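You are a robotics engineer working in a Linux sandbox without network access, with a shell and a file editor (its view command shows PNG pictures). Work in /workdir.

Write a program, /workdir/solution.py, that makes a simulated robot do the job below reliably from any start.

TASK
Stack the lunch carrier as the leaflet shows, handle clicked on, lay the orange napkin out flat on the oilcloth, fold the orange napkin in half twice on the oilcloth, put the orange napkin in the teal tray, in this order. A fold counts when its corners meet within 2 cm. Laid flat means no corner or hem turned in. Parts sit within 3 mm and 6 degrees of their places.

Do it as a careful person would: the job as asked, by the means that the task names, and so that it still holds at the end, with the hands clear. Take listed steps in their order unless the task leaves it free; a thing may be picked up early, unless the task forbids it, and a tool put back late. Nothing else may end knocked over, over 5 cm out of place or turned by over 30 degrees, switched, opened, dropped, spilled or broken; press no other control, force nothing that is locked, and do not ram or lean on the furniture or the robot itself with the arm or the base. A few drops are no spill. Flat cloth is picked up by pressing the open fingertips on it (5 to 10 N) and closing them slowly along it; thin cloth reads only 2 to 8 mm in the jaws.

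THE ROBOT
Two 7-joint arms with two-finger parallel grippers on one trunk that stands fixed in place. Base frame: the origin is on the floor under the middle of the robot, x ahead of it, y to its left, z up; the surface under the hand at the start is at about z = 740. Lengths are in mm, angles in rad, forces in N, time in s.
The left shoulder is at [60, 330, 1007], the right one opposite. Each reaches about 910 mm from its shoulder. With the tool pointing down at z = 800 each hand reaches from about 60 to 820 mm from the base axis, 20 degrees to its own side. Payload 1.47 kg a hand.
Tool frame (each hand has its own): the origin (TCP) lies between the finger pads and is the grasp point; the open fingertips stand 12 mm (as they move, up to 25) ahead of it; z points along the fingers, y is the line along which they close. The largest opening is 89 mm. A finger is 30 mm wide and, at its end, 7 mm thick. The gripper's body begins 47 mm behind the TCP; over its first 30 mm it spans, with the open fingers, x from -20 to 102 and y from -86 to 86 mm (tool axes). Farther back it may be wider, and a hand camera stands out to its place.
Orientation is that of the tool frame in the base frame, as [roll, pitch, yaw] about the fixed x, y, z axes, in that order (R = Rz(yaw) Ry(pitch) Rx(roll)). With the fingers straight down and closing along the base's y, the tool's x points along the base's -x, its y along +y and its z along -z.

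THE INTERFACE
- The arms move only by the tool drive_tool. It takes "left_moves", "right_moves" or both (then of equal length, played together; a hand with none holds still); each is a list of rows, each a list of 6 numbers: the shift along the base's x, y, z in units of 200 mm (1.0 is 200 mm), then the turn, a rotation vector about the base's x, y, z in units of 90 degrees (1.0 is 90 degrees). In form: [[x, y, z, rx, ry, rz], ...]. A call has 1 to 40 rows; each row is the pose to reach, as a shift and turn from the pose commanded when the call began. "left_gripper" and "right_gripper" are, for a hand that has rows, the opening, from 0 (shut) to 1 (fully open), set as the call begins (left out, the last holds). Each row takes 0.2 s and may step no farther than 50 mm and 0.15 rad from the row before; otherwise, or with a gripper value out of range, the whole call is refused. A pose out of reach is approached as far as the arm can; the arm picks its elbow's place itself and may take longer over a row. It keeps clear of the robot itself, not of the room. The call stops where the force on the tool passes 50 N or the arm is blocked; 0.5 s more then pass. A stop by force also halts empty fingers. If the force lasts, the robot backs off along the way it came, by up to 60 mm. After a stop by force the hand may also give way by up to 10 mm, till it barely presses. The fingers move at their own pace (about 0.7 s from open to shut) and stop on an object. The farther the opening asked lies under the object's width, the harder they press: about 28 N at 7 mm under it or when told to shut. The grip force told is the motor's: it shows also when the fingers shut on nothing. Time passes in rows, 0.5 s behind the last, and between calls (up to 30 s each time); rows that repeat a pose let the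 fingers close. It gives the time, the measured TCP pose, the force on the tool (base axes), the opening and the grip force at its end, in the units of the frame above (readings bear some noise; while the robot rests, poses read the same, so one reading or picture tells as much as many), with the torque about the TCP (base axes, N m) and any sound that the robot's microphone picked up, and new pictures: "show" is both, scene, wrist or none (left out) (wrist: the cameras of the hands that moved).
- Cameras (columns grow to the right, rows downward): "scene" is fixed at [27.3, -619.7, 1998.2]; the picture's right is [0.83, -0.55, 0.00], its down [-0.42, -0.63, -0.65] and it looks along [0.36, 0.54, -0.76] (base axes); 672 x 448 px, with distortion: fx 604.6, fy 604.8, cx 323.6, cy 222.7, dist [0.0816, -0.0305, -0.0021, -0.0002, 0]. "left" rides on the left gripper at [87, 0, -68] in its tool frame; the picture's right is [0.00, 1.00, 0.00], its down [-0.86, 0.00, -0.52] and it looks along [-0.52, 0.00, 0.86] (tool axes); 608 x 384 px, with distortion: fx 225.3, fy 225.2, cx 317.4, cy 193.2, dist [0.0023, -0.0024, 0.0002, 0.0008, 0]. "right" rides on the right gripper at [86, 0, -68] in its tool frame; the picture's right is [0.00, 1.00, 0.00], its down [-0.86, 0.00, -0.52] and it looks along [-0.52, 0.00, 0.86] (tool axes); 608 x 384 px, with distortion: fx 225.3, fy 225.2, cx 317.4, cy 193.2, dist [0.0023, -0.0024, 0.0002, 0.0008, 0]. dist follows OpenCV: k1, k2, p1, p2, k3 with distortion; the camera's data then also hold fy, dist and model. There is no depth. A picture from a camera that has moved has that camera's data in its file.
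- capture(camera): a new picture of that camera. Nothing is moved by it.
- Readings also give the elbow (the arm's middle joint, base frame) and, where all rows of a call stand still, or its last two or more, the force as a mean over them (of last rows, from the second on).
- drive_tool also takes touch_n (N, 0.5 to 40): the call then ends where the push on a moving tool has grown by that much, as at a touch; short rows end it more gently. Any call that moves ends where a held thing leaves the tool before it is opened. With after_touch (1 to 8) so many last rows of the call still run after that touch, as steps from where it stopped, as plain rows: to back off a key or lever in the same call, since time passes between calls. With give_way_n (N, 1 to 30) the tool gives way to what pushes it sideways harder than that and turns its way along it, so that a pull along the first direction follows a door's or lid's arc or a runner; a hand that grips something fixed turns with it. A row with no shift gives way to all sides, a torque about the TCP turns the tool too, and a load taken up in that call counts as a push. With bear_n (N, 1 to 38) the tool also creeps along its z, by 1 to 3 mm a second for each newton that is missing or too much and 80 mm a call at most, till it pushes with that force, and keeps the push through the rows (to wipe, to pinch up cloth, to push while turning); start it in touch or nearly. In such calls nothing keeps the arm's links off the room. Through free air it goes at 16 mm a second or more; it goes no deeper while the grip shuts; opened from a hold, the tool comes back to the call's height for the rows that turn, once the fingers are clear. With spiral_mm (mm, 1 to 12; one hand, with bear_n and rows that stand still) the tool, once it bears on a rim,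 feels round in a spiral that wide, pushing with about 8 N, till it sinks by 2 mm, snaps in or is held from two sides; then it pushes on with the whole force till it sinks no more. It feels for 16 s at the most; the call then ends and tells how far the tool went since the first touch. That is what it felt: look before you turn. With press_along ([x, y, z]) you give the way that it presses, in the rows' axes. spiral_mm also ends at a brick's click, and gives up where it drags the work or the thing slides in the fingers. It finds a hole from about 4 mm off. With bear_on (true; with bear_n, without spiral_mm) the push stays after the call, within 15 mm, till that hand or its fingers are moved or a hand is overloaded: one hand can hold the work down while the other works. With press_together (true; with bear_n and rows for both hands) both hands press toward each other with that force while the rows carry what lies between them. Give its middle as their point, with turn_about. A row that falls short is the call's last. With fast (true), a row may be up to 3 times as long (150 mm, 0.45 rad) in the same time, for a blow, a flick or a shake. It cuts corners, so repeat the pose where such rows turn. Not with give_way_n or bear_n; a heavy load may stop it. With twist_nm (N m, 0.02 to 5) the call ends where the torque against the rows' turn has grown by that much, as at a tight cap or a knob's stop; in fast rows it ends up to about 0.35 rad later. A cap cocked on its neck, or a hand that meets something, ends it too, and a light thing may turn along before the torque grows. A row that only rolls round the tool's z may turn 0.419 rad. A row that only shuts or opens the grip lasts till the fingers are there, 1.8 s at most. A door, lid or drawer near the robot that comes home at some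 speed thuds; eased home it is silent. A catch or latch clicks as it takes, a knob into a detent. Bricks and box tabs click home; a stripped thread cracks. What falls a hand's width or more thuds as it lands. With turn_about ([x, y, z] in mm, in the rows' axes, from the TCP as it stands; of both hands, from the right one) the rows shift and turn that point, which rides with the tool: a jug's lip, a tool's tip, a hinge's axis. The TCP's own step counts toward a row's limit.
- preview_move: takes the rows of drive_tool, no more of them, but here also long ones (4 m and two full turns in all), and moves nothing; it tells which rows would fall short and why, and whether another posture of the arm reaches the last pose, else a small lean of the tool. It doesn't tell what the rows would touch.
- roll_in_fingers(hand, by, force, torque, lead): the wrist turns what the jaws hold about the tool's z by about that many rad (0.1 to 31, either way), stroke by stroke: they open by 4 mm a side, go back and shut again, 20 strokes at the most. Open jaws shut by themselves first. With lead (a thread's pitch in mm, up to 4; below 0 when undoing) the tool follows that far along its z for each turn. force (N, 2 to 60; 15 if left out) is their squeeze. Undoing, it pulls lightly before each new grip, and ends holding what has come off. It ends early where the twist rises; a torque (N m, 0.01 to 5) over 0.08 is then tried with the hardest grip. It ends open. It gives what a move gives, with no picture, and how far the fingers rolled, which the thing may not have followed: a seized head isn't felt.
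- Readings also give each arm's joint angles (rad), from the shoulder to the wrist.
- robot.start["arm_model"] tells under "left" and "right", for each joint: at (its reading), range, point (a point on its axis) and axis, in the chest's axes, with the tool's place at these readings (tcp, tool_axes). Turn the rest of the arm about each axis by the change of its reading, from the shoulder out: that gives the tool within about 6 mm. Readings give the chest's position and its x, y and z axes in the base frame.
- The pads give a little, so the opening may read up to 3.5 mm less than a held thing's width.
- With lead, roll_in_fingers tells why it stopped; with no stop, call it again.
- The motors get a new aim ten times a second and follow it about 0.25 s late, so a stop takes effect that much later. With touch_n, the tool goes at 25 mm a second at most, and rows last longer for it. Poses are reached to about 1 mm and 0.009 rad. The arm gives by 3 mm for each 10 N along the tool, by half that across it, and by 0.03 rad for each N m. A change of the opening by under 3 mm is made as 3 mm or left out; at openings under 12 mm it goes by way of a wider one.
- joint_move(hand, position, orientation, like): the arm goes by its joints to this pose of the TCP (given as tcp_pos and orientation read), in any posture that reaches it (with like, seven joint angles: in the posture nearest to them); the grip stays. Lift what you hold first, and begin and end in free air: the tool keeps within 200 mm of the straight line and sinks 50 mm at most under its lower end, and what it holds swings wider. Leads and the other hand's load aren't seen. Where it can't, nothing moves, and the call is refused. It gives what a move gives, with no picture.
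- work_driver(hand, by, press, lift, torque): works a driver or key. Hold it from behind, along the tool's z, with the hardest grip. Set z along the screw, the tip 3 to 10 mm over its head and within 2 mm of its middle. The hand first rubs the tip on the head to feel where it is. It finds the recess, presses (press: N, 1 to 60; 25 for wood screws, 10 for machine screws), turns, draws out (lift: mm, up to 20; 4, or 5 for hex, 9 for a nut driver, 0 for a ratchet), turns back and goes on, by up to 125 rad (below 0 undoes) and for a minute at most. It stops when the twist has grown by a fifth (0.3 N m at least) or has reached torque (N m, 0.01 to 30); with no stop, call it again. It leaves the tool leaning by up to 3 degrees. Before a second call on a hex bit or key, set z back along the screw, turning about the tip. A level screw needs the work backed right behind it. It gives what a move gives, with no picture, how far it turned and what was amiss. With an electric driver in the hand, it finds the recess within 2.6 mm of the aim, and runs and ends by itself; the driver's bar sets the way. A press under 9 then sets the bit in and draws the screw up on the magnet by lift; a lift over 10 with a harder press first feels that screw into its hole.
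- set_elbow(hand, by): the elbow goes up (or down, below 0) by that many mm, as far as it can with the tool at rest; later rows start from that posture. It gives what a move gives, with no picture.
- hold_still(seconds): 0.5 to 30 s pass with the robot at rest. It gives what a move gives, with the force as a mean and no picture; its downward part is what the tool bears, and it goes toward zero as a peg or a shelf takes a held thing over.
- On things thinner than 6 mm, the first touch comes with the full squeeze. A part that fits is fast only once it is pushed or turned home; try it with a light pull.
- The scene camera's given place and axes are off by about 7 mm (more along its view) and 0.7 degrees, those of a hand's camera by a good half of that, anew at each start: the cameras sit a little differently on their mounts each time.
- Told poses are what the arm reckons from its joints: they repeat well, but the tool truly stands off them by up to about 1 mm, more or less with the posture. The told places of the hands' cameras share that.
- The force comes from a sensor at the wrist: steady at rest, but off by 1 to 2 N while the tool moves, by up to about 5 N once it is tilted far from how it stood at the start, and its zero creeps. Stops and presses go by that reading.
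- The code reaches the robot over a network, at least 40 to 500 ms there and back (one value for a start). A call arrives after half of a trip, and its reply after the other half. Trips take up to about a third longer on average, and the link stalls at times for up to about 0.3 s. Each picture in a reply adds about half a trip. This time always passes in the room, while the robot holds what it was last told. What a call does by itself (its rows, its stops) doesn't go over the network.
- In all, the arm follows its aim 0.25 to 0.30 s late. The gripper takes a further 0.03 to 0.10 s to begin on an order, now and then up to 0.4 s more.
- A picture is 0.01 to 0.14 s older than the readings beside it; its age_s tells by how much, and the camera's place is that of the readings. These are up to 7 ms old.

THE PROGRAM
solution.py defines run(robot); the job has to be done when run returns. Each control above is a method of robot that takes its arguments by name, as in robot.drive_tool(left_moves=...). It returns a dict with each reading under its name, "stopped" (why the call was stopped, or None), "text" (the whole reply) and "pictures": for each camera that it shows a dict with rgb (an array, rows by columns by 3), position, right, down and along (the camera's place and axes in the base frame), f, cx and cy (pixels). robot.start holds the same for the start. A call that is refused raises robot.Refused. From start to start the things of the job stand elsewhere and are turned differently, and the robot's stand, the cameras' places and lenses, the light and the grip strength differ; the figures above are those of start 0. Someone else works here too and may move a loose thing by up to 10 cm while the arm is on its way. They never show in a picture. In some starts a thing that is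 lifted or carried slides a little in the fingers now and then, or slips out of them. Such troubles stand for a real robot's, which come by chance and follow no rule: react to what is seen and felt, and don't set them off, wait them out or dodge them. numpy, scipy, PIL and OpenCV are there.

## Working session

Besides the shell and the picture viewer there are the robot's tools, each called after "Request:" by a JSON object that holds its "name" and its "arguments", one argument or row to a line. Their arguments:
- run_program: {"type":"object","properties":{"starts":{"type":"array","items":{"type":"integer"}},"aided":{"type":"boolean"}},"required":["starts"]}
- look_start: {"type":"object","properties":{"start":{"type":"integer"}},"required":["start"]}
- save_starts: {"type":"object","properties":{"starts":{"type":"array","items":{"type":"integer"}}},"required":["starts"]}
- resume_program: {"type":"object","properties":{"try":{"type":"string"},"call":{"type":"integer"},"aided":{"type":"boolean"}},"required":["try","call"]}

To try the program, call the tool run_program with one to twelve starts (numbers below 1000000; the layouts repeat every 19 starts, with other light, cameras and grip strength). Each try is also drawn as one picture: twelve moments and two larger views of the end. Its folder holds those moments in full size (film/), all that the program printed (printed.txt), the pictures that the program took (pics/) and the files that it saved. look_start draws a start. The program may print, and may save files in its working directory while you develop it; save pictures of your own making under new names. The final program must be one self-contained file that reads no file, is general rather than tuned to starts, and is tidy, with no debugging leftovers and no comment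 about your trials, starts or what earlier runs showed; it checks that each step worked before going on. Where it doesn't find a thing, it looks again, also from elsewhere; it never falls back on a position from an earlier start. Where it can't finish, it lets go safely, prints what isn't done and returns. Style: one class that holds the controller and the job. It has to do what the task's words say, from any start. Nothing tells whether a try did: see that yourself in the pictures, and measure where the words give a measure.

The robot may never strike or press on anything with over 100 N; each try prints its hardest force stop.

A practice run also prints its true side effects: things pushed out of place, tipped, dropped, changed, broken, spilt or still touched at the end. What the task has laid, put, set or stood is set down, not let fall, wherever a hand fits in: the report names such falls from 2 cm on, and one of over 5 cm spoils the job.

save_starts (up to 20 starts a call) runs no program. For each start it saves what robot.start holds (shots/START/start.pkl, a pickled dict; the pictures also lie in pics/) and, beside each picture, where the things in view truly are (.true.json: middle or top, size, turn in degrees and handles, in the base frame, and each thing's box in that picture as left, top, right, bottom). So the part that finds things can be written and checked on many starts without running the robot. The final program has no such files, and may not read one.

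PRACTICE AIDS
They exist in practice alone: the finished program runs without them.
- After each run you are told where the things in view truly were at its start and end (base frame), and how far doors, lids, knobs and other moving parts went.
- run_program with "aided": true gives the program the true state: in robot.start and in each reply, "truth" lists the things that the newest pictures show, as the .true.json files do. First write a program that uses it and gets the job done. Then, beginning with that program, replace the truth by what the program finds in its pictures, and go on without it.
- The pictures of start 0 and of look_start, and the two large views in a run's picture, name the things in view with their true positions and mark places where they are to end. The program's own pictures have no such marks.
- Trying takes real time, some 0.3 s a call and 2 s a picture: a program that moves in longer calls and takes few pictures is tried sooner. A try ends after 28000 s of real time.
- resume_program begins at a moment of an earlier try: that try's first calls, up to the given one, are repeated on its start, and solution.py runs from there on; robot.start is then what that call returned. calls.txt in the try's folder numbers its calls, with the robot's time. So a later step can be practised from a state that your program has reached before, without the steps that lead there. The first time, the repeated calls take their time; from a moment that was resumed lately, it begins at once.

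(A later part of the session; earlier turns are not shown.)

Request:
{"name": "run_program", "arguments": {
  "starts": [38,39,40,41,42,43,44,45,46,47,48,49],
  "aided": true
}}

```text
start 38: the program ran to its end; ended at 1099 s after 641 calls; force stops 0; side effects: none; picture: runs/048_start38/film.png
truly, at the start (base frame, mm): lunch carrier middle [547.0, 21.0, 835.0], turned -1.0 degrees; red lunch pot middle [388.0, -11.0, 767.0], turned -90.0 degrees; yellow lunch pot middle [702.0, -30.0, 767.0], turned -90.0 degrees; carrier lid middle [474.0, -176.0, 754.0], turned -88.0 degrees; lunch spoon middle [685.0, -219.0, 746.0], turned 101.0 degrees; carrier handle middle [666.0, -143.0, 755.0], turned -5.0 degrees; orange napkin middle [507.0, 633.0, 763.0], its own corners [[549.0, 615.0, 741.0], [503.0, 523.0, 741.0], [532.0, 637.0, 816.0], [439.0, 764.0, 764.0]], 21% lying open; oilcloth top [540.0, 270.0, 740.0], turned -90.0 degrees; lunch tray top [690.0, 590.0, 744.0], turned -90.0 degrees; white stave middle [568.0, -473.0, 814.0], turned -90.0 degrees; blue stave middle [568.0, -395.0, 814.0], turned -90.0 degrees; red stave middle [614.0, -473.0, 814.0], turned -90.0 degrees; white stave middle [614.0, -395.0, 814.0], turned -90.0 degrees; red stave middle [568.0, -317.0, 814.0], turned -90.0 degrees; tension hoop middle [444.0, -384.0, 748.0], turned -60.0 degrees; blue stave middle [614.0, -317.0, 814.0], turned -90.0 degrees
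truly, at the end (base frame, mm): lunch carrier middle [547.0, 22.0, 835.0], turned -1.0 degrees; red lunch pot middle [548.0, 39.0, 815.0], turned -1.0 degrees; yellow lunch pot middle [548.0, 39.0, 863.0], turned -1.0 degrees; carrier lid middle [549.0, 39.0, 898.0], turned -72.0 degrees; lunch spoon middle [547.0, -41.0, 819.0], turned -1.0 degrees; carrier handle middle [548.0, 39.0, 932.0], turned -1.0 degrees; orange napkin middle [682.0, 596.0, 756.0], its own corners [[756.0, 526.0, 741.0], [758.0, 543.0, 741.0], [743.0, 583.0, 741.0], [750.0, 527.0, 741.0]], 23% lying open; oilcloth top [540.0, 270.0, 740.0], turned -90.0 degrees; lunch tray top [691.0, 698.0, 744.0], turned -90.0 degrees; white stave middle [568.0, -473.0, 814.0], turned -90.0 degrees; blue stave middle [568.0, -395.0, 814.0], turned -90.0 degrees; tension hoop middle [444.0, -384.0, 748.0], turned -60.0 degrees; white stave middle [614.0, -395.0, 814.0], turned -90.0 degrees; red stave middle [568.0, -317.0, 814.0], turned -90.0 degrees; blue stave middle [614.0, -317.0, 814.0], turned -90.0 degrees; red stave middle [660.0, -395.0, 814.0], turned -90.0 degrees
Not done: laying out, folding and putting away the napkin, as the napkin isn't laid flat.
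carrier@262 @10 rst:10 ond:18 ray:58

start 39: the program ran to its end; ended at 1321 s after 656 calls; force stops 0; side effects: none; picture: runs/048_start39/film.png
truly, at the start (base frame, mm): lunch carrier middle [545.0, 29.0, 835.0], turned -93.0 degrees; red lunch pot middle [378.0, 47.0, 767.0], turned -92.0 degrees; yellow lunch pot middle [700.0, 17.0, 767.0], turned -92.0 degrees; carrier lid middle [470.0, -132.0, 754.0], turned -90.0 degrees; lunch spoon middle [680.0, -181.0, 746.0], turned 93.0 degrees; carrier handle middle [658.0, -105.0, 755.0], turned -3.0 degrees; orange napkin middle [426.0, 572.0, 770.0], its own corners [[468.0, 579.0, 741.0], [480.0, 473.0, 741.0], [489.0, 542.0, 762.0], [381.0, 664.0, 742.0]], 16% lying open; oilcloth top [540.0, 320.0, 740.0], turned -90.0 degrees; lunch tray top [690.0, 640.0, 744.0], turned -90.0 degrees; white stave middle [568.0, -423.0, 814.0], turned -90.0 degrees; blue stave middle [568.0, -345.0, 814.0], turned -90.0 degrees; red stave middle [614.0, -423.0, 814.0], turned -90.0 degrees; white stave middle [614.0, -345.0, 814.0], turned -90.0 degrees; tension hoop middle [444.0, -334.0, 748.0], turned -60.0 degrees; red stave middle [568.0, -267.0, 814.0], turned -90.0 degrees; blue stave middle [660.0, -423.0, 814.0], turned -90.0 degrees
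truly, at the end (base frame, mm): lunch carrier middle [544.0, 41.0, 835.0], turned -107.0 degrees; red lunch pot middle [559.0, 37.0, 815.0], turned -107.0 degrees; yellow lunch pot middle [559.0, 36.0, 863.0], turned -108.0 degrees; carrier lid middle [559.0, 36.0, 898.0], turned 1.0 degrees; lunch spoon middle [484.0, 61.0, 819.0], turned -108.0 degrees; carrier handle middle [560.0, 36.0, 932.0], turned -108.0 degrees; orange napkin middle [461.0, 293.0, 750.0], its own corners [[416.0, 308.0, 744.0], [495.0, 426.0, 741.0], [389.0, 391.0, 741.0], [437.0, 220.0, 741.0]], 38% lying open; oilcloth top [540.0, 320.0, 740.0], turned -90.0 degrees; lunch tray top [690.0, 640.0, 744.0], turned -90.0 degrees; white stave middle [568.0, -423.0, 814.0], turned -90.0 degrees; blue stave middle [568.0, -345.0, 814.0], turned -90.0 degrees; tension hoop middle [444.0, -334.0, 748.0], turned -60.0 degrees; drum base middle [544.0, -595.0, 840.0], turned -90.0 degrees; white stave middle [614.0, -345.0, 814.0], turned -90.0 degrees; blue stave middle [660.0, -423.0, 814.0], turned -90.0 degrees; red stave middle [568.0, -267.0, 814.0], turned -90.0 degrees
carrier@328 !the fingers didn't close on the handle @10 rst:1 ond:39! ray:51 TIME @8

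start 40: the program ran to its end; ended at 655 s after 400 calls; force stops 0; side effects: none; picture: runs/048_start40/film.png
truly, at the start (base frame, mm): lunch carrier middle [544.0, 35.0, 835.0], turned -94.0 degrees; red lunch pot middle [380.0, 101.0, 767.0], turned -84.0 degrees; yellow lunch pot middle [699.0, 37.0, 767.0], turned -87.0 degrees; carrier lid middle [480.0, -124.0, 754.0], turned -91.0 degrees; lunch spoon middle [637.0, -163.0, 746.0], turned 90.0 degrees; carrier handle middle [698.0, -118.0, 755.0], turned 1.0 degrees; orange napkin middle [401.0, 645.0, 765.0], its own corners [[435.0, 630.0, 740.0], [373.0, 534.0, 741.0], [441.0, 580.0, 765.0], [362.0, 763.0, 744.0]], 18% lying open; oilcloth top [540.0, 320.0, 740.0], turned -90.0 degrees; lunch tray top [690.0, 640.0, 744.0], turned -90.0 degrees; red stave middle [568.0, -267.0, 814.0], turned -90.0 degrees; blue stave middle [614.0, -267.0, 814.0], turned -90.0 degrees; white stave middle [660.0, -267.0, 814.0], turned -90.0 degrees; blue stave middle [568.0, -345.0, 814.0], turned -90.0 degrees; white stave middle [614.0, -345.0, 814.0], turned -90.0 degrees; red stave middle [660.0, -345.0, 814.0], turned -90.0 degrees; tension hoop middle [444.0, -334.0, 748.0], turned -60.0 degrees
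truly, at the end (base frame, mm): lunch carrier middle [544.0, 37.0, 835.0], turned -95.0 degrees; red lunch pot middle [561.0, 36.0, 815.0], turned -95.0 degrees; yellow lunch pot middle [561.0, 36.0, 863.0], turned -95.0 degrees; carrier lid middle [562.0, 37.0, 898.0], turned 15.0 degrees; lunch spoon middle [481.0, 42.0, 819.0], turned -95.0 degrees; carrier handle middle [561.0, 35.0, 932.0], turned 85.0 degrees; orange napkin middle [697.0, 637.0, 747.0], its own corners [[771.0, 567.0, 745.0], [775.0, 565.0, 746.0], [777.0, 566.0, 746.0], [771.0, 568.0, 751.0]], 26% lying open; oilcloth top [540.0, 320.0, 740.0], turned -90.0 degrees; lunch tray top [690.0, 640.0, 744.0], turned -90.0 degrees; white stave middle [568.0, -423.0, 814.0], turned -90.0 degrees; blue stave middle [568.0, -345.0, 814.0], turned -90.0 degrees; red stave middle [614.0, -423.0, 814.0], turned -90.0 degrees; tension hoop middle [444.0, -334.0, 748.0], turned -60.0 degrees; drum base middle [544.0, -595.0, 840.0], turned -90.0 degrees; blue stave middle [660.0, -423.0, 814.0], turned -90.0 degrees; red stave middle [568.0, -267.0, 814.0], turned -90.0 degrees
Done: the carrier is stacked, and the napkin lies folded in the tray.
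carrier@254 !the fingers didn't close on the lid @6 rst:7 ond:28 ray:8

start 41: the program ran to its end; ended at 1303 s after 712 calls; force stops 0; side effects: none; picture: runs/048_start41/film.png
truly, at the start (base frame, mm): lunch carrier middle [553.0, 26.0, 835.0], turned -94.0 degrees; red lunch pot middle [391.0, 54.0, 767.0], turned -91.0 degrees; yellow lunch pot middle [702.0, 20.0, 767.0], turned -90.0 degrees; carrier lid middle [470.0, -132.0, 754.0], turned -90.0 degrees; lunch spoon middle [637.0, -163.0, 746.0], turned 90.0 degrees; carrier handle middle [678.0, -116.0, 755.0], turned 4.0 degrees; orange napkin middle [420.0, 675.0, 764.0], its own corners [[457.0, 668.0, 740.0], [424.0, 562.0, 741.0], [458.0, 679.0, 787.0], [386.0, 810.0, 743.0]], 20% lying open; oilcloth top [540.0, 320.0, 740.0], turned -90.0 degrees; lunch tray top [690.0, 640.0, 744.0], turned -90.0 degrees; red stave middle [568.0, -267.0, 814.0], turned -90.0 degrees; blue stave middle [614.0, -267.0, 814.0], turned -90.0 degrees; teal tray middle [690.0, 640.0, 755.0], turned -90.0 degrees; white stave middle [660.0, -267.0, 814.0], turned -90.0 degrees; blue stave middle [568.0, -345.0, 814.0], turned -90.0 degrees
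truly, at the end (base frame, mm): lunch carrier middle [564.0, 36.0, 835.0], turned -111.0 degrees; red lunch pot middle [579.0, 31.0, 815.0], turned -111.0 degrees; yellow lunch pot middle [581.0, 30.0, 863.0], turned -111.0 degrees; carrier lid middle [582.0, 30.0, 898.0], turned -1.0 degrees; lunch spoon middle [505.0, 58.0, 819.0], turned -111.0 degrees; carrier handle middle [580.0, 30.0, 932.0], turned 69.0 degrees; orange napkin middle [427.0, 307.0, 739.0], its own corners [[579.0, 462.0, 750.0], [278.0, 454.0, 719.0], [279.0, 147.0, 722.0], [586.0, 156.0, 741.0]], 93% lying open; oilcloth top [540.0, 320.0, 740.0], turned -90.0 degrees; lunch tray top [690.0, 640.0, 744.0], turned -90.0 degrees; white stave middle [568.0, -423.0, 814.0], turned -90.0 degrees; blue stave middle [568.0, -345.0, 814.0], turned -90.0 degrees; tension hoop middle [444.0, -333.0, 748.0], turned -60.0 degrees; drum base middle [544.0, -595.0, 840.0], turned -90.0 degrees; blue stave middle [660.0, -423.0, 814.0], turned -90.0 degrees; red stave middle [568.0, -267.0, 814.0], turned -90.0 degrees; red stave middle [660.0, -345.0, 814.0], turned -90.0 degrees
carrier@241 @5 rst:6 ond:23 TIME @15

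start 42: the program ran to its end; ended at 1323 s after 838 calls; force stops 0; side effects: none; picture: runs/048_start42/film.png
truly, at the start (base frame, mm): lunch carrier middle [547.0, 31.0, 835.0], turned -96.0 degrees; red lunch pot middle [376.0, 29.0, 767.0], turned -92.0 degrees; yellow lunch pot middle [702.0, 20.0, 767.0], turned -90.0 degrees; carrier lid middle [470.0, -132.0, 754.0], turned -90.0 degrees; lunch spoon middle [673.0, -181.0, 746.0], turned 102.0 degrees; carrier handle middle [659.0, -102.0, 755.0], turned 8.0 degrees; orange napkin middle [486.0, 619.0, 764.0], its own corners [[518.0, 609.0, 741.0], [483.0, 515.0, 741.0], [524.0, 585.0, 763.0], [422.0, 743.0, 743.0]], 20% lying open; oilcloth top [540.0, 320.0, 740.0], turned -90.0 degrees; lunch tray top [690.0, 640.0, 744.0], turned -90.0 degrees; white stave middle [568.0, -423.0, 814.0], turned -90.0 degrees; blue stave middle [568.0, -345.0, 814.0], turned -90.0 degrees; red stave middle [614.0, -423.0, 814.0], turned -90.0 degrees; white stave middle [614.0, -345.0, 814.0], turned -90.0 degrees; red stave middle [568.0, -267.0, 814.0], turned -90.0 degrees; tension hoop middle [444.0, -333.0, 748.0], turned -60.0 degrees; blue stave middle [660.0, -423.0, 814.0], turned -90.0 degrees
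truly, at the end (base frame, mm): lunch carrier middle [547.0, 29.0, 835.0], turned -96.0 degrees; red lunch pot middle [564.0, 27.0, 815.0], turned -96.0 degrees; yellow lunch pot middle [564.0, 28.0, 863.0], turned -96.0 degrees; carrier lid middle [565.0, 29.0, 898.0], turned 14.0 degrees; lunch spoon middle [484.0, 35.0, 819.0], turned -96.0 degrees; carrier handle middle [564.0, 27.0, 932.0], turned 84.0 degrees; orange napkin middle [517.0, 319.0, 742.0], its own corners [[364.0, 161.0, 746.0], [657.0, 180.0, 767.0], [675.0, 471.0, 742.0], [362.0, 476.0, 741.0]], 97% lying open; oilcloth top [540.0, 320.0, 740.0], turned -90.0 degrees; lunch tray top [690.0, 640.0, 744.0], turned -90.0 degrees; white stave middle [568.0, -423.0, 814.0], turned -90.0 degrees; blue stave middle [568.0, -345.0, 814.0], turned -90.0 degrees; tension hoop middle [444.0, -333.0, 748.0], turned -60.0 degrees; drum base middle [544.0, -595.0, 840.0], turned -90.0 degrees; white stave middle [614.0, -345.0, 814.0], turned -90.0 degrees; red stave middle [568.0, -267.0, 814.0], turned -90.0 degrees; red stave middle [660.0, -345.0, 814.0], turned -90.0 degrees
carrier@273 TIME @23

start 43: the program ran to its end; ended at 1178 s after 644 calls; force stops 0; side effects: none; picture: runs/048_start43/film.png
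truly, at the start (base frame, mm): lunch carrier middle [548.0, 20.0, 835.0], turned -90.0 degrees; red lunch pot middle [392.0, 101.0, 767.0], turned -98.0 degrees; yellow lunch pot middle [695.0, 65.0, 767.0], turned -90.0 degrees; carrier lid middle [470.0, -132.0, 754.0], turned -90.0 degrees; lunch spoon middle [659.0, -163.0, 746.0], turned 90.0 degrees; carrier handle middle [673.0, -96.0, 755.0], turned -2.0 degrees; orange napkin middle [444.0, 621.0, 766.0], its own corners [[482.0, 629.0, 741.0], [464.0, 523.0, 741.0], [489.0, 564.0, 778.0], [406.0, 643.0, 742.0]], 17% lying open; oilcloth top [540.0, 320.0, 740.0], turned -90.0 degrees; lunch tray top [690.0, 640.0, 744.0], turned -90.0 degrees; white stave middle [568.0, -423.0, 814.0], turned -90.0 degrees; blue stave middle [568.0, -345.0, 814.0], turned -90.0 degrees; red stave middle [614.0, -423.0, 814.0], turned -90.0 degrees; white stave middle [614.0, -345.0, 814.0], turned -90.0 degrees; red stave middle [568.0, -267.0, 814.0], turned -90.0 degrees; blue stave middle [660.0, -423.0, 814.0], turned -90.0 degrees; tension hoop middle [444.0, -334.0, 748.0], turned -60.0 degrees
truly, at the end (base frame, mm): lunch carrier middle [547.0, 31.0, 835.0], turned -101.0 degrees; red lunch pot middle [562.0, 29.0, 815.0], turned -101.0 degrees; yellow lunch pot middle [563.0, 30.0, 863.0], turned -101.0 degrees; carrier lid middle [563.0, 29.0, 898.0], turned 9.0 degrees; lunch spoon middle [485.0, 42.0, 819.0], turned -99.0 degrees; carrier handle middle [563.0, 28.0, 932.0], turned 79.0 degrees; orange napkin middle [698.0, 633.0, 749.0], its own corners [[779.0, 562.0, 747.0], [751.0, 574.0, 744.0], [780.0, 562.0, 745.0], [773.0, 559.0, 748.0]], 25% lying open; oilcloth top [540.0, 320.0, 740.0],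 turned -90.0 degrees; lunch tray top [690.0, 640.0, 744.0], turned -90.0 degrees; white stave middle [568.0, -423.0, 814.0], turned -90.0 degrees; blue stave middle [568.0, -345.0, 814.0], turned -90.0 degrees; red stave middle [614.0, -423.0, 814.0], turned -90.0 degrees; tension hoop middle [444.0, -334.0, 748.0], turned -60.0 degrees; drum base middle [544.0, -595.0, 840.0], turned -90.0 degrees; white stave middle [614.0, -345.0, 814.0], turned -90.0 degrees; blue stave middle [660.0, -423.0, 814.0], turned -90.0 degrees
Done: the carrier is stacked, and the napkin lies folded in the tray.
carrier@255 @9 rst:13 ond:43 @7 rst:13 ond:33! ray:31

start 44: the program ran to its end; ended at 1347 s after 729 calls; force stops 0; side effects: none; picture: runs/048_start44/film.png
truly, at the start (base frame, mm): lunch carrier middle [548.0, -13.0, 835.0], turned -88.0 degrees; red lunch pot middle [391.0, -13.0, 767.0], turned -91.0 degrees; yellow lunch pot middle [700.0, -22.0, 767.0], turned -85.0 degrees; carrier lid middle [385.0, -178.0, 754.0], turned -93.0 degrees; lunch spoon middle [677.0, -214.0, 746.0], turned 94.0 degrees; carrier handle middle [663.0, -146.0, 755.0], turned 8.0 degrees; orange napkin middle [472.0, 577.0, 762.0], its own corners [[507.0, 579.0, 741.0], [477.0, 460.0, 741.0], [522.0, 566.0, 766.0], [403.0, 708.0, 754.0]], 20% lying open; oilcloth top [540.0, 270.0, 740.0], turned -90.0 degrees; lunch tray top [690.0, 590.0, 744.0], turned -90.0 degrees; red stave middle [568.0, -317.0, 814.0], turned -90.0 degrees; blue stave middle [614.0, -317.0, 814.0], turned -90.0 degrees; teal tray middle [690.0, 590.0, 755.0], turned -90.0 degrees; white stave middle [660.0, -317.0, 814.0], turned -90.0 degrees
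truly, at the end (base frame, mm): lunch carrier middle [563.0, 8.0, 835.0], turned -118.0 degrees; red lunch pot middle [578.0, 0.0, 815.0], turned -118.0 degrees; yellow lunch pot middle [579.0, 0.0, 863.0], turned -118.0 degrees; carrier lid middle [580.0, -1.0, 898.0], turned 169.0 degrees; lunch spoon middle [507.0, 37.0, 819.0], turned -118.0 degrees; carrier handle middle [578.0, 0.0, 932.0], turned 62.0 degrees; orange napkin middle [528.0, 278.0, 748.0], its own corners [[519.0, 430.0, 746.0], [487.0, 422.0, 741.0], [445.0, 138.0, 745.0], [448.0, 236.0, 752.0]], 36% lying open; oilcloth top [540.0, 270.0, 740.0], turned -90.0 degrees; lunch tray top [690.0, 590.0, 744.0], turned -90.0 degrees; white stave middle [568.0, -473.0, 814.0], turned -90.0 degrees; blue stave middle [568.0, -395.0, 814.0], turned -90.0 degrees; red stave middle [614.0, -473.0, 814.0], turned -90.0 degrees; tension hoop middle [444.0, -384.0, 748.0], turned -60.0 degrees; white stave middle [614.0, -395.0, 814.0], turned -90.0 degrees; red stave middle [568.0, -317.0, 814.0], turned -90.0 degrees; blue stave middle [660.0, -473.0, 814.0], turned -90.0 degrees
carrier@252 @7 rst:9 ond:21! @11 rst:14 ond:303 TIME @1

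start 45: the program ran to its end; ended at 507 s after 269 calls; force stops 0; side effects: none; picture: runs/048_start45/film.png
truly, at the start (base frame, mm): lunch carrier middle [548.0, -80.0, 835.0], turned -90.0 degrees; red lunch pot middle [391.0, -10.0, 767.0], turned 99.0 degrees; yellow lunch pot middle [702.0, -80.0, 767.0], turned -90.0 degrees; carrier lid middle [469.0, -231.0, 754.0], turned -90.0 degrees; lunch spoon middle [637.0, -263.0, 746.0], turned 90.0 degrees; carrier handle middle [668.0, -197.0, 755.0], turned -8.0 degrees; orange napkin middle [466.0, 505.0, 767.0], its own corners [[504.0, 518.0, 740.0], [508.0, 401.0, 741.0], [527.0, 498.0, 767.0], [362.0, 567.0, 742.0]], 19% lying open; oilcloth top [540.0, 220.0, 740.0], turned -90.0 degrees; lunch tray top [690.0, 540.0, 744.0], turned -90.0 degrees; teal tray middle [690.0, 540.0, 755.0], turned -90.0 degrees; red stave middle [568.0, -367.0, 814.0], turned -90.0 degrees; blue stave middle [614.0, -367.0, 814.0], turned -90.0 degrees
truly, at the end (base frame, mm): lunch carrier middle [548.0, -83.0, 835.0], turned -91.0 degrees; red lunch pot middle [564.0, -84.0, 815.0], turned 90.0 degrees; yellow lunch pot middle [482.0, -343.0, 777.0], turned 144.0 degrees; carrier lid middle [452.0, -143.0, 754.0], turned -74.0 degrees; lunch spoon middle [637.0, -263.0, 746.0], turned 90.0 degrees; carrier handle middle [668.0, -197.0, 755.0], turned -8.0 degrees; orange napkin middle [466.0, 505.0, 767.0], its own corners [[504.0, 518.0, 740.0], [508.0, 401.0, 741.0], [527.0, 498.0, 767.0], [362.0, 567.0, 742.0]], 19% lying open; oilcloth top [540.0, 220.0, 740.0], turned -90.0 degrees; lunch tray top [690.0, 540.0, 744.0], turned -90.0 degrees; blue stave middle [568.0, -445.0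, 814.0], turned -90.0 degrees; white stave middle [568.0, -523.0, 814.0], turned -90.0 degrees; tension hoop middle [444.0, -437.0, 748.0], turned -60.0 degrees; red stave middle [568.0, -367.0, 814.0], turned -90.0 degrees; white stave middle [614.0, -445.0, 814.0], turned -90.0 degrees; red stave middle [614.0, -523.0, 814.0], turned -90.0 degrees; blue stave middle [614.0, -367.0, 814.0], turned -90.0 degrees
Not done: stacking the carrier and laying out, folding and putting away the napkin, as the yellow pot isn't on the carrier.

start 46: the program ran to its end; ended at 1334 s after 697 calls; force stops 0; side effects: none; picture: runs/048_start46/film.png
truly, at the start (base frame, mm): lunch carrier middle [598.0, -80.0, 835.0], turned -90.0 degrees; red lunch pot middle [438.0, -41.0, 767.0], turned -100.0 degrees; yellow lunch pot middle [746.0, -82.0, 767.0], turned -87.0 degrees; carrier lid middle [520.0, -232.0, 754.0], turned -90.0 degrees; lunch spoon middle [756.0, -267.0, 746.0], turned 91.0 degrees; carrier handle middle [741.0, -201.0, 755.0], turned 4.0 degrees; orange napkin middle [519.0, 525.0, 762.0], its own corners [[570.0, 533.0, 740.0], [561.0, 433.0, 741.0], [574.0, 520.0, 788.0], [448.0, 609.0, 754.0]], 18% lying open; oilcloth top [590.0, 220.0, 740.0], turned -90.0 degrees; lunch tray top [740.0, 540.0, 744.0], turned -90.0 degrees; white stave middle [618.0, -523.0, 814.0], turned -90.0 degrees; blue stave middle [618.0, -445.0, 814.0], turned -90.0 degrees; tension hoop middle [494.0, -433.0, 748.0], turned -60.0 degrees; red stave middle [618.0, -367.0, 814.0], turned -90.0 degrees; red stave middle [664.0, -523.0, 814.0], turned -90.0 degrees; white stave middle [664.0, -445.0, 814.0], turned -90.0 degrees; blue stave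 middle [664.0, -367.0, 814.0], turned -90.0 degrees
truly, at the end (base frame, mm): lunch carrier middle [597.0, -79.0, 835.0], turned -90.0 degrees; red lunch pot middle [613.0, -79.0, 815.0], turned -90.0 degrees; yellow lunch pot middle [613.0, -78.0, 863.0], turned -90.0 degrees; carrier lid middle [613.0, -78.0, 898.0], turned -160.0 degrees; lunch spoon middle [535.0, -79.0, 819.0], turned -90.0 degrees; carrier handle middle [614.0, -79.0, 932.0], turned 90.0 degrees; orange napkin middle [498.0, 228.0, 745.0], its own corners [[427.0, 100.0, 741.0], [505.0, 401.0, 741.0], [388.0, 361.0, 747.0], [436.0, 54.0, 741.0]], 53% lying open; oilcloth top [590.0, 220.0, 740.0], turned -90.0 degrees; lunch tray top [740.0, 540.0, 744.0], turned -90.0 degrees; tension hoop middle [494.0, -433.0, 748.0], turned -60.0 degrees; red stave middle [618.0, -367.0, 814.0], turned -90.0 degrees; white stave middle [664.0, -445.0, 814.0], turned -90.0 degrees; blue stave middle [664.0, -367.0, 814.0], turned -90.0 degrees; red stave middle [710.0, -445.0, 814.0], turned -90.0 degrees; stave board middle [665.0, -445.0, 750.0], turned -90.0 degrees; white stave middle [710.0, -367.0, 814.0], turned -90.0 degrees
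carrier@274 @4 rst:10 ond:321! ond:321! ond:321! @1 rst:14 ond:322! ond:322! ond:322! @10 rst:12 ond:317! ond:317! ond:317! TIME @4

start 47: the program ran to its end; ended at 1320 s after 732 calls; force stops 0; side effects: none; picture: runs/048_start47/film.png
truly, at the start (base frame, mm): lunch carrier middle [548.0, 49.0, 835.0], turned -85.0 degrees; red lunch pot middle [372.0, 70.0, 767.0], turned -89.0 degrees; yellow lunch pot middle [702.0, 20.0, 767.0], turned -90.0 degrees; carrier lid middle [461.0, -113.0, 754.0], turned -85.0 degrees; lunch spoon middle [637.0, -163.0, 746.0], turned 90.0 degrees; carrier handle middle [638.0, -109.0, 749.0], turned 2.0 degrees; orange napkin middle [473.0, 607.0, 763.0], its own corners [[508.0, 613.0, 741.0], [501.0, 501.0, 741.0], [527.0, 526.0, 750.0], [441.0, 727.0, 741.0]], 20% lying open; oilcloth top [540.0, 320.0, 740.0], turned -90.0 degrees; lunch tray top [690.0, 640.0, 744.0], turned -90.0 degrees; red stave middle [568.0, -267.0, 814.0], turned -90.0 degrees; blue stave middle [614.0, -267.0, 814.0], turned -90.0 degrees; white stave middle [660.0, -267.0, 814.0], turned -90.0 degrees; blue stave middle [568.0, -345.0, 814.0], turned -90.0 degrees; white stave middle [614.0, -345.0, 814.0], turned -90.0 degrees; red stave middle [660.0, -345.0, 814.0], turned -90.0 degrees; leaflet middle [905.0, -101.0, 873.0], turned -95.0 degrees
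truly, at the end (base frame, mm): lunch carrier middle [555.0, 56.0, 835.0], turned -96.0 degrees; red lunch pot middle [572.0, 53.0, 815.0], turned -96.0 degrees; yellow lunch pot middle [572.0, 54.0, 863.0], turned -97.0 degrees; carrier lid middle [572.0, 54.0, 898.0], turned 18.0 degrees; lunch spoon middle [492.0, 62.0, 819.0], turned -97.0 degrees; carrier handle middle [572.0, 54.0, 932.0], turned 84.0 degrees; orange napkin middle [427.0, 332.0, 740.0], its own corners [[284.0, 200.0, 692.0], [537.0, 173.0, 741.0], [611.0, 456.0, 741.0], [299.0, 507.0, 740.0]], 93% lying open; oilcloth top [540.0, 320.0, 740.0], turned -90.0 degrees; lunch tray top [690.0, 640.0, 744.0], turned -90.0 degrees; white stave middle [568.0, -423.0, 814.0], turned -90.0 degrees; blue stave middle [568.0, -345.0, 814.0], turned -90.0 degrees; red stave middle [614.0, -423.0, 814.0], turned -90.0 degrees; tension hoop middle [444.0, -333.0, 748.0], turned -60.0 degrees; drum base middle [544.0, -595.0, 840.0], turned -90.0 degrees; white stave middle [614.0, -345.0, 814.0], turned -90.0 degrees; blue stave middle [660.0, -423.0, 814.0], turned -90.0 degrees
carrier@244 @4 rst:4 ond:95 TIME @18

start 48: the program ran to its end; ended at 773 s after 399 calls; force stops 0; side effects: none; picture: runs/048_start48/film.png
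truly, at the start (base frame, mm): lunch carrier middle [556.0, 26.0, 835.0], turned -88.0 degrees; red lunch pot middle [402.0, 68.0, 767.0], turned -87.0 degrees; yellow lunch pot middle [702.0, 20.0, 767.0], turned -90.0 degrees; carrier lid middle [396.0, -104.0, 754.0], turned -73.0 degrees; lunch spoon middle [614.0, -163.0, 746.0], turned 90.0 degrees; carrier handle middle [680.0, -115.0, 755.0], turned -2.0 degrees; orange napkin middle [492.0, 638.0, 766.0], its own corners [[521.0, 633.0, 741.0], [471.0, 529.0, 741.0], [523.0, 592.0, 764.0], [469.0, 768.0, 777.0]], 18% lying open; oilcloth top [540.0, 320.0, 740.0], turned -90.0 degrees; lunch tray top [690.0, 640.0, 744.0], turned -90.0 degrees; red stave middle [568.0, -267.0, 814.0], turned -90.0 degrees; blue stave middle [614.0, -267.0, 814.0], turned -90.0 degrees; white stave middle [660.0, -267.0, 814.0], turned -90.0 degrees
truly, at the end (base frame, mm): lunch carrier middle [558.0, 36.0, 835.0], turned -100.0 degrees; red lunch pot middle [574.0, 34.0, 815.0], turned -100.0 degrees; yellow lunch pot middle [574.0, 34.0, 863.0], turned -100.0 degrees; carrier lid middle [574.0, 34.0, 898.0], turned 26.0 degrees; lunch spoon middle [495.0, 48.0, 819.0], turned -100.0 degrees; carrier handle middle [575.0, 33.0, 932.0], turned 80.0 degrees; orange napkin middle [697.0, 638.0, 748.0], its own corners [[775.0, 561.0, 745.0], [772.0, 566.0, 747.0], [776.0, 574.0, 746.0], [766.0, 560.0, 745.0]], 27% lying open; oilcloth top [540.0, 320.0, 740.0], turned -90.0 degrees; lunch tray top [690.0, 640.0, 744.0], turned -90.0 degrees; white stave middle [568.0, -423.0, 814.0], turned -90.0 degrees; blue stave middle [568.0, -345.0, 814.0], turned -90.0 degrees; tension hoop middle [444.0, -334.0, 748.0], turned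 -60.0 degrees; drum base middle [544.0, -595.0, 840.0], turned -90.0 degrees; white stave middle [614.0, -345.0, 814.0], turned -90.0 degrees; red stave middle [568.0, -267.0, 814.0], turned -90.0 degrees; red stave middle [660.0, -345.0, 814.0], turned -90.0 degrees
Done: the carrier is stacked, and the napkin lies folded in the tray.
carrier@295 !the right arm was stopped: stopped in row 7 (right hand): th @7 rst:10 ond:22! ray:17

start 49: the program ran to its end; ended at 1065 s after 636 calls; force stops 0; side effects: none; picture: runs/048_start49/film.png
truly, at the start (base frame, mm): lunch carrier middle [548.0, -38.0, 835.0], turned -93.0 degrees; red lunch pot middle [373.0, -11.0, 767.0], turned 96.0 degrees; yellow lunch pot middle [702.0, -75.0, 767.0], turned -89.0 degrees; carrier lid middle [393.0, -210.0, 754.0], turned -178.0 degrees; lunch spoon middle [638.0, -263.0, 746.0], turned 90.0 degrees; carrier handle middle [645.0, -206.0, 755.0], turned -12.0 degrees; orange napkin middle [438.0, 539.0, 763.0], its own corners [[470.0, 517.0, 740.0], [378.0, 435.0, 741.0], [486.0, 529.0, 761.0], [407.0, 618.0, 741.0]], 19% lying open; oilcloth top [540.0, 220.0, 740.0], turned -90.0 degrees; lunch tray top [690.0, 540.0, 744.0], turned -90.0 degrees
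truly, at the end (base frame, mm): lunch carrier middle [554.0, -31.0, 835.0], turned -102.0 degrees; red lunch pot middle [570.0, -33.0, 815.0], turned 77.0 degrees; yellow lunch pot middle [570.0, -34.0, 863.0], turned -102.0 degrees; carrier lid middle [571.0, -33.0, 898.0], turned -72.0 degrees; lunch spoon middle [492.0, -18.0, 819.0], turned -103.0 degrees; carrier handle middle [571.0, -35.0, 932.0], turned 77.0 degrees; orange napkin middle [695.0, 547.0, 755.0], its own corners [[765.0, 485.0, 741.0], [765.0, 489.0, 741.0], [770.0, 506.0, 741.0], [761.0, 488.0, 742.0]], 21% lying open; oilcloth top [540.0, 220.0, 740.0], turned -90.0 degrees; lunch tray top [692.0, 648.0, 744.0], turned -90.0 degrees; blue stave middle [568.0, -445.0, 814.0], turned -90.0 degrees; white stave middle [568.0, -523.0, 814.0], turned -90.0 degrees; tension hoop middle [444.0, -433.0, 748.0], turned -60.0 degrees; red stave middle [568.0, -367.0, 814.0], turned -90.0 degrees; white stave middle [614.0, -445.0, 814.0], turned -90.0 degrees; blue stave middle [614.0, -367.0, 814.0], turned -90.0 degrees; red stave middle [660.0, -445.0, 814.0], turned -90.0 degrees
Not done: laying out, folding and putting away the napkin, as the napkin isn't laid flat.
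carrier@307 !the fingers didn't close on the lid @8 rst:8 ond:37 ray:22
```

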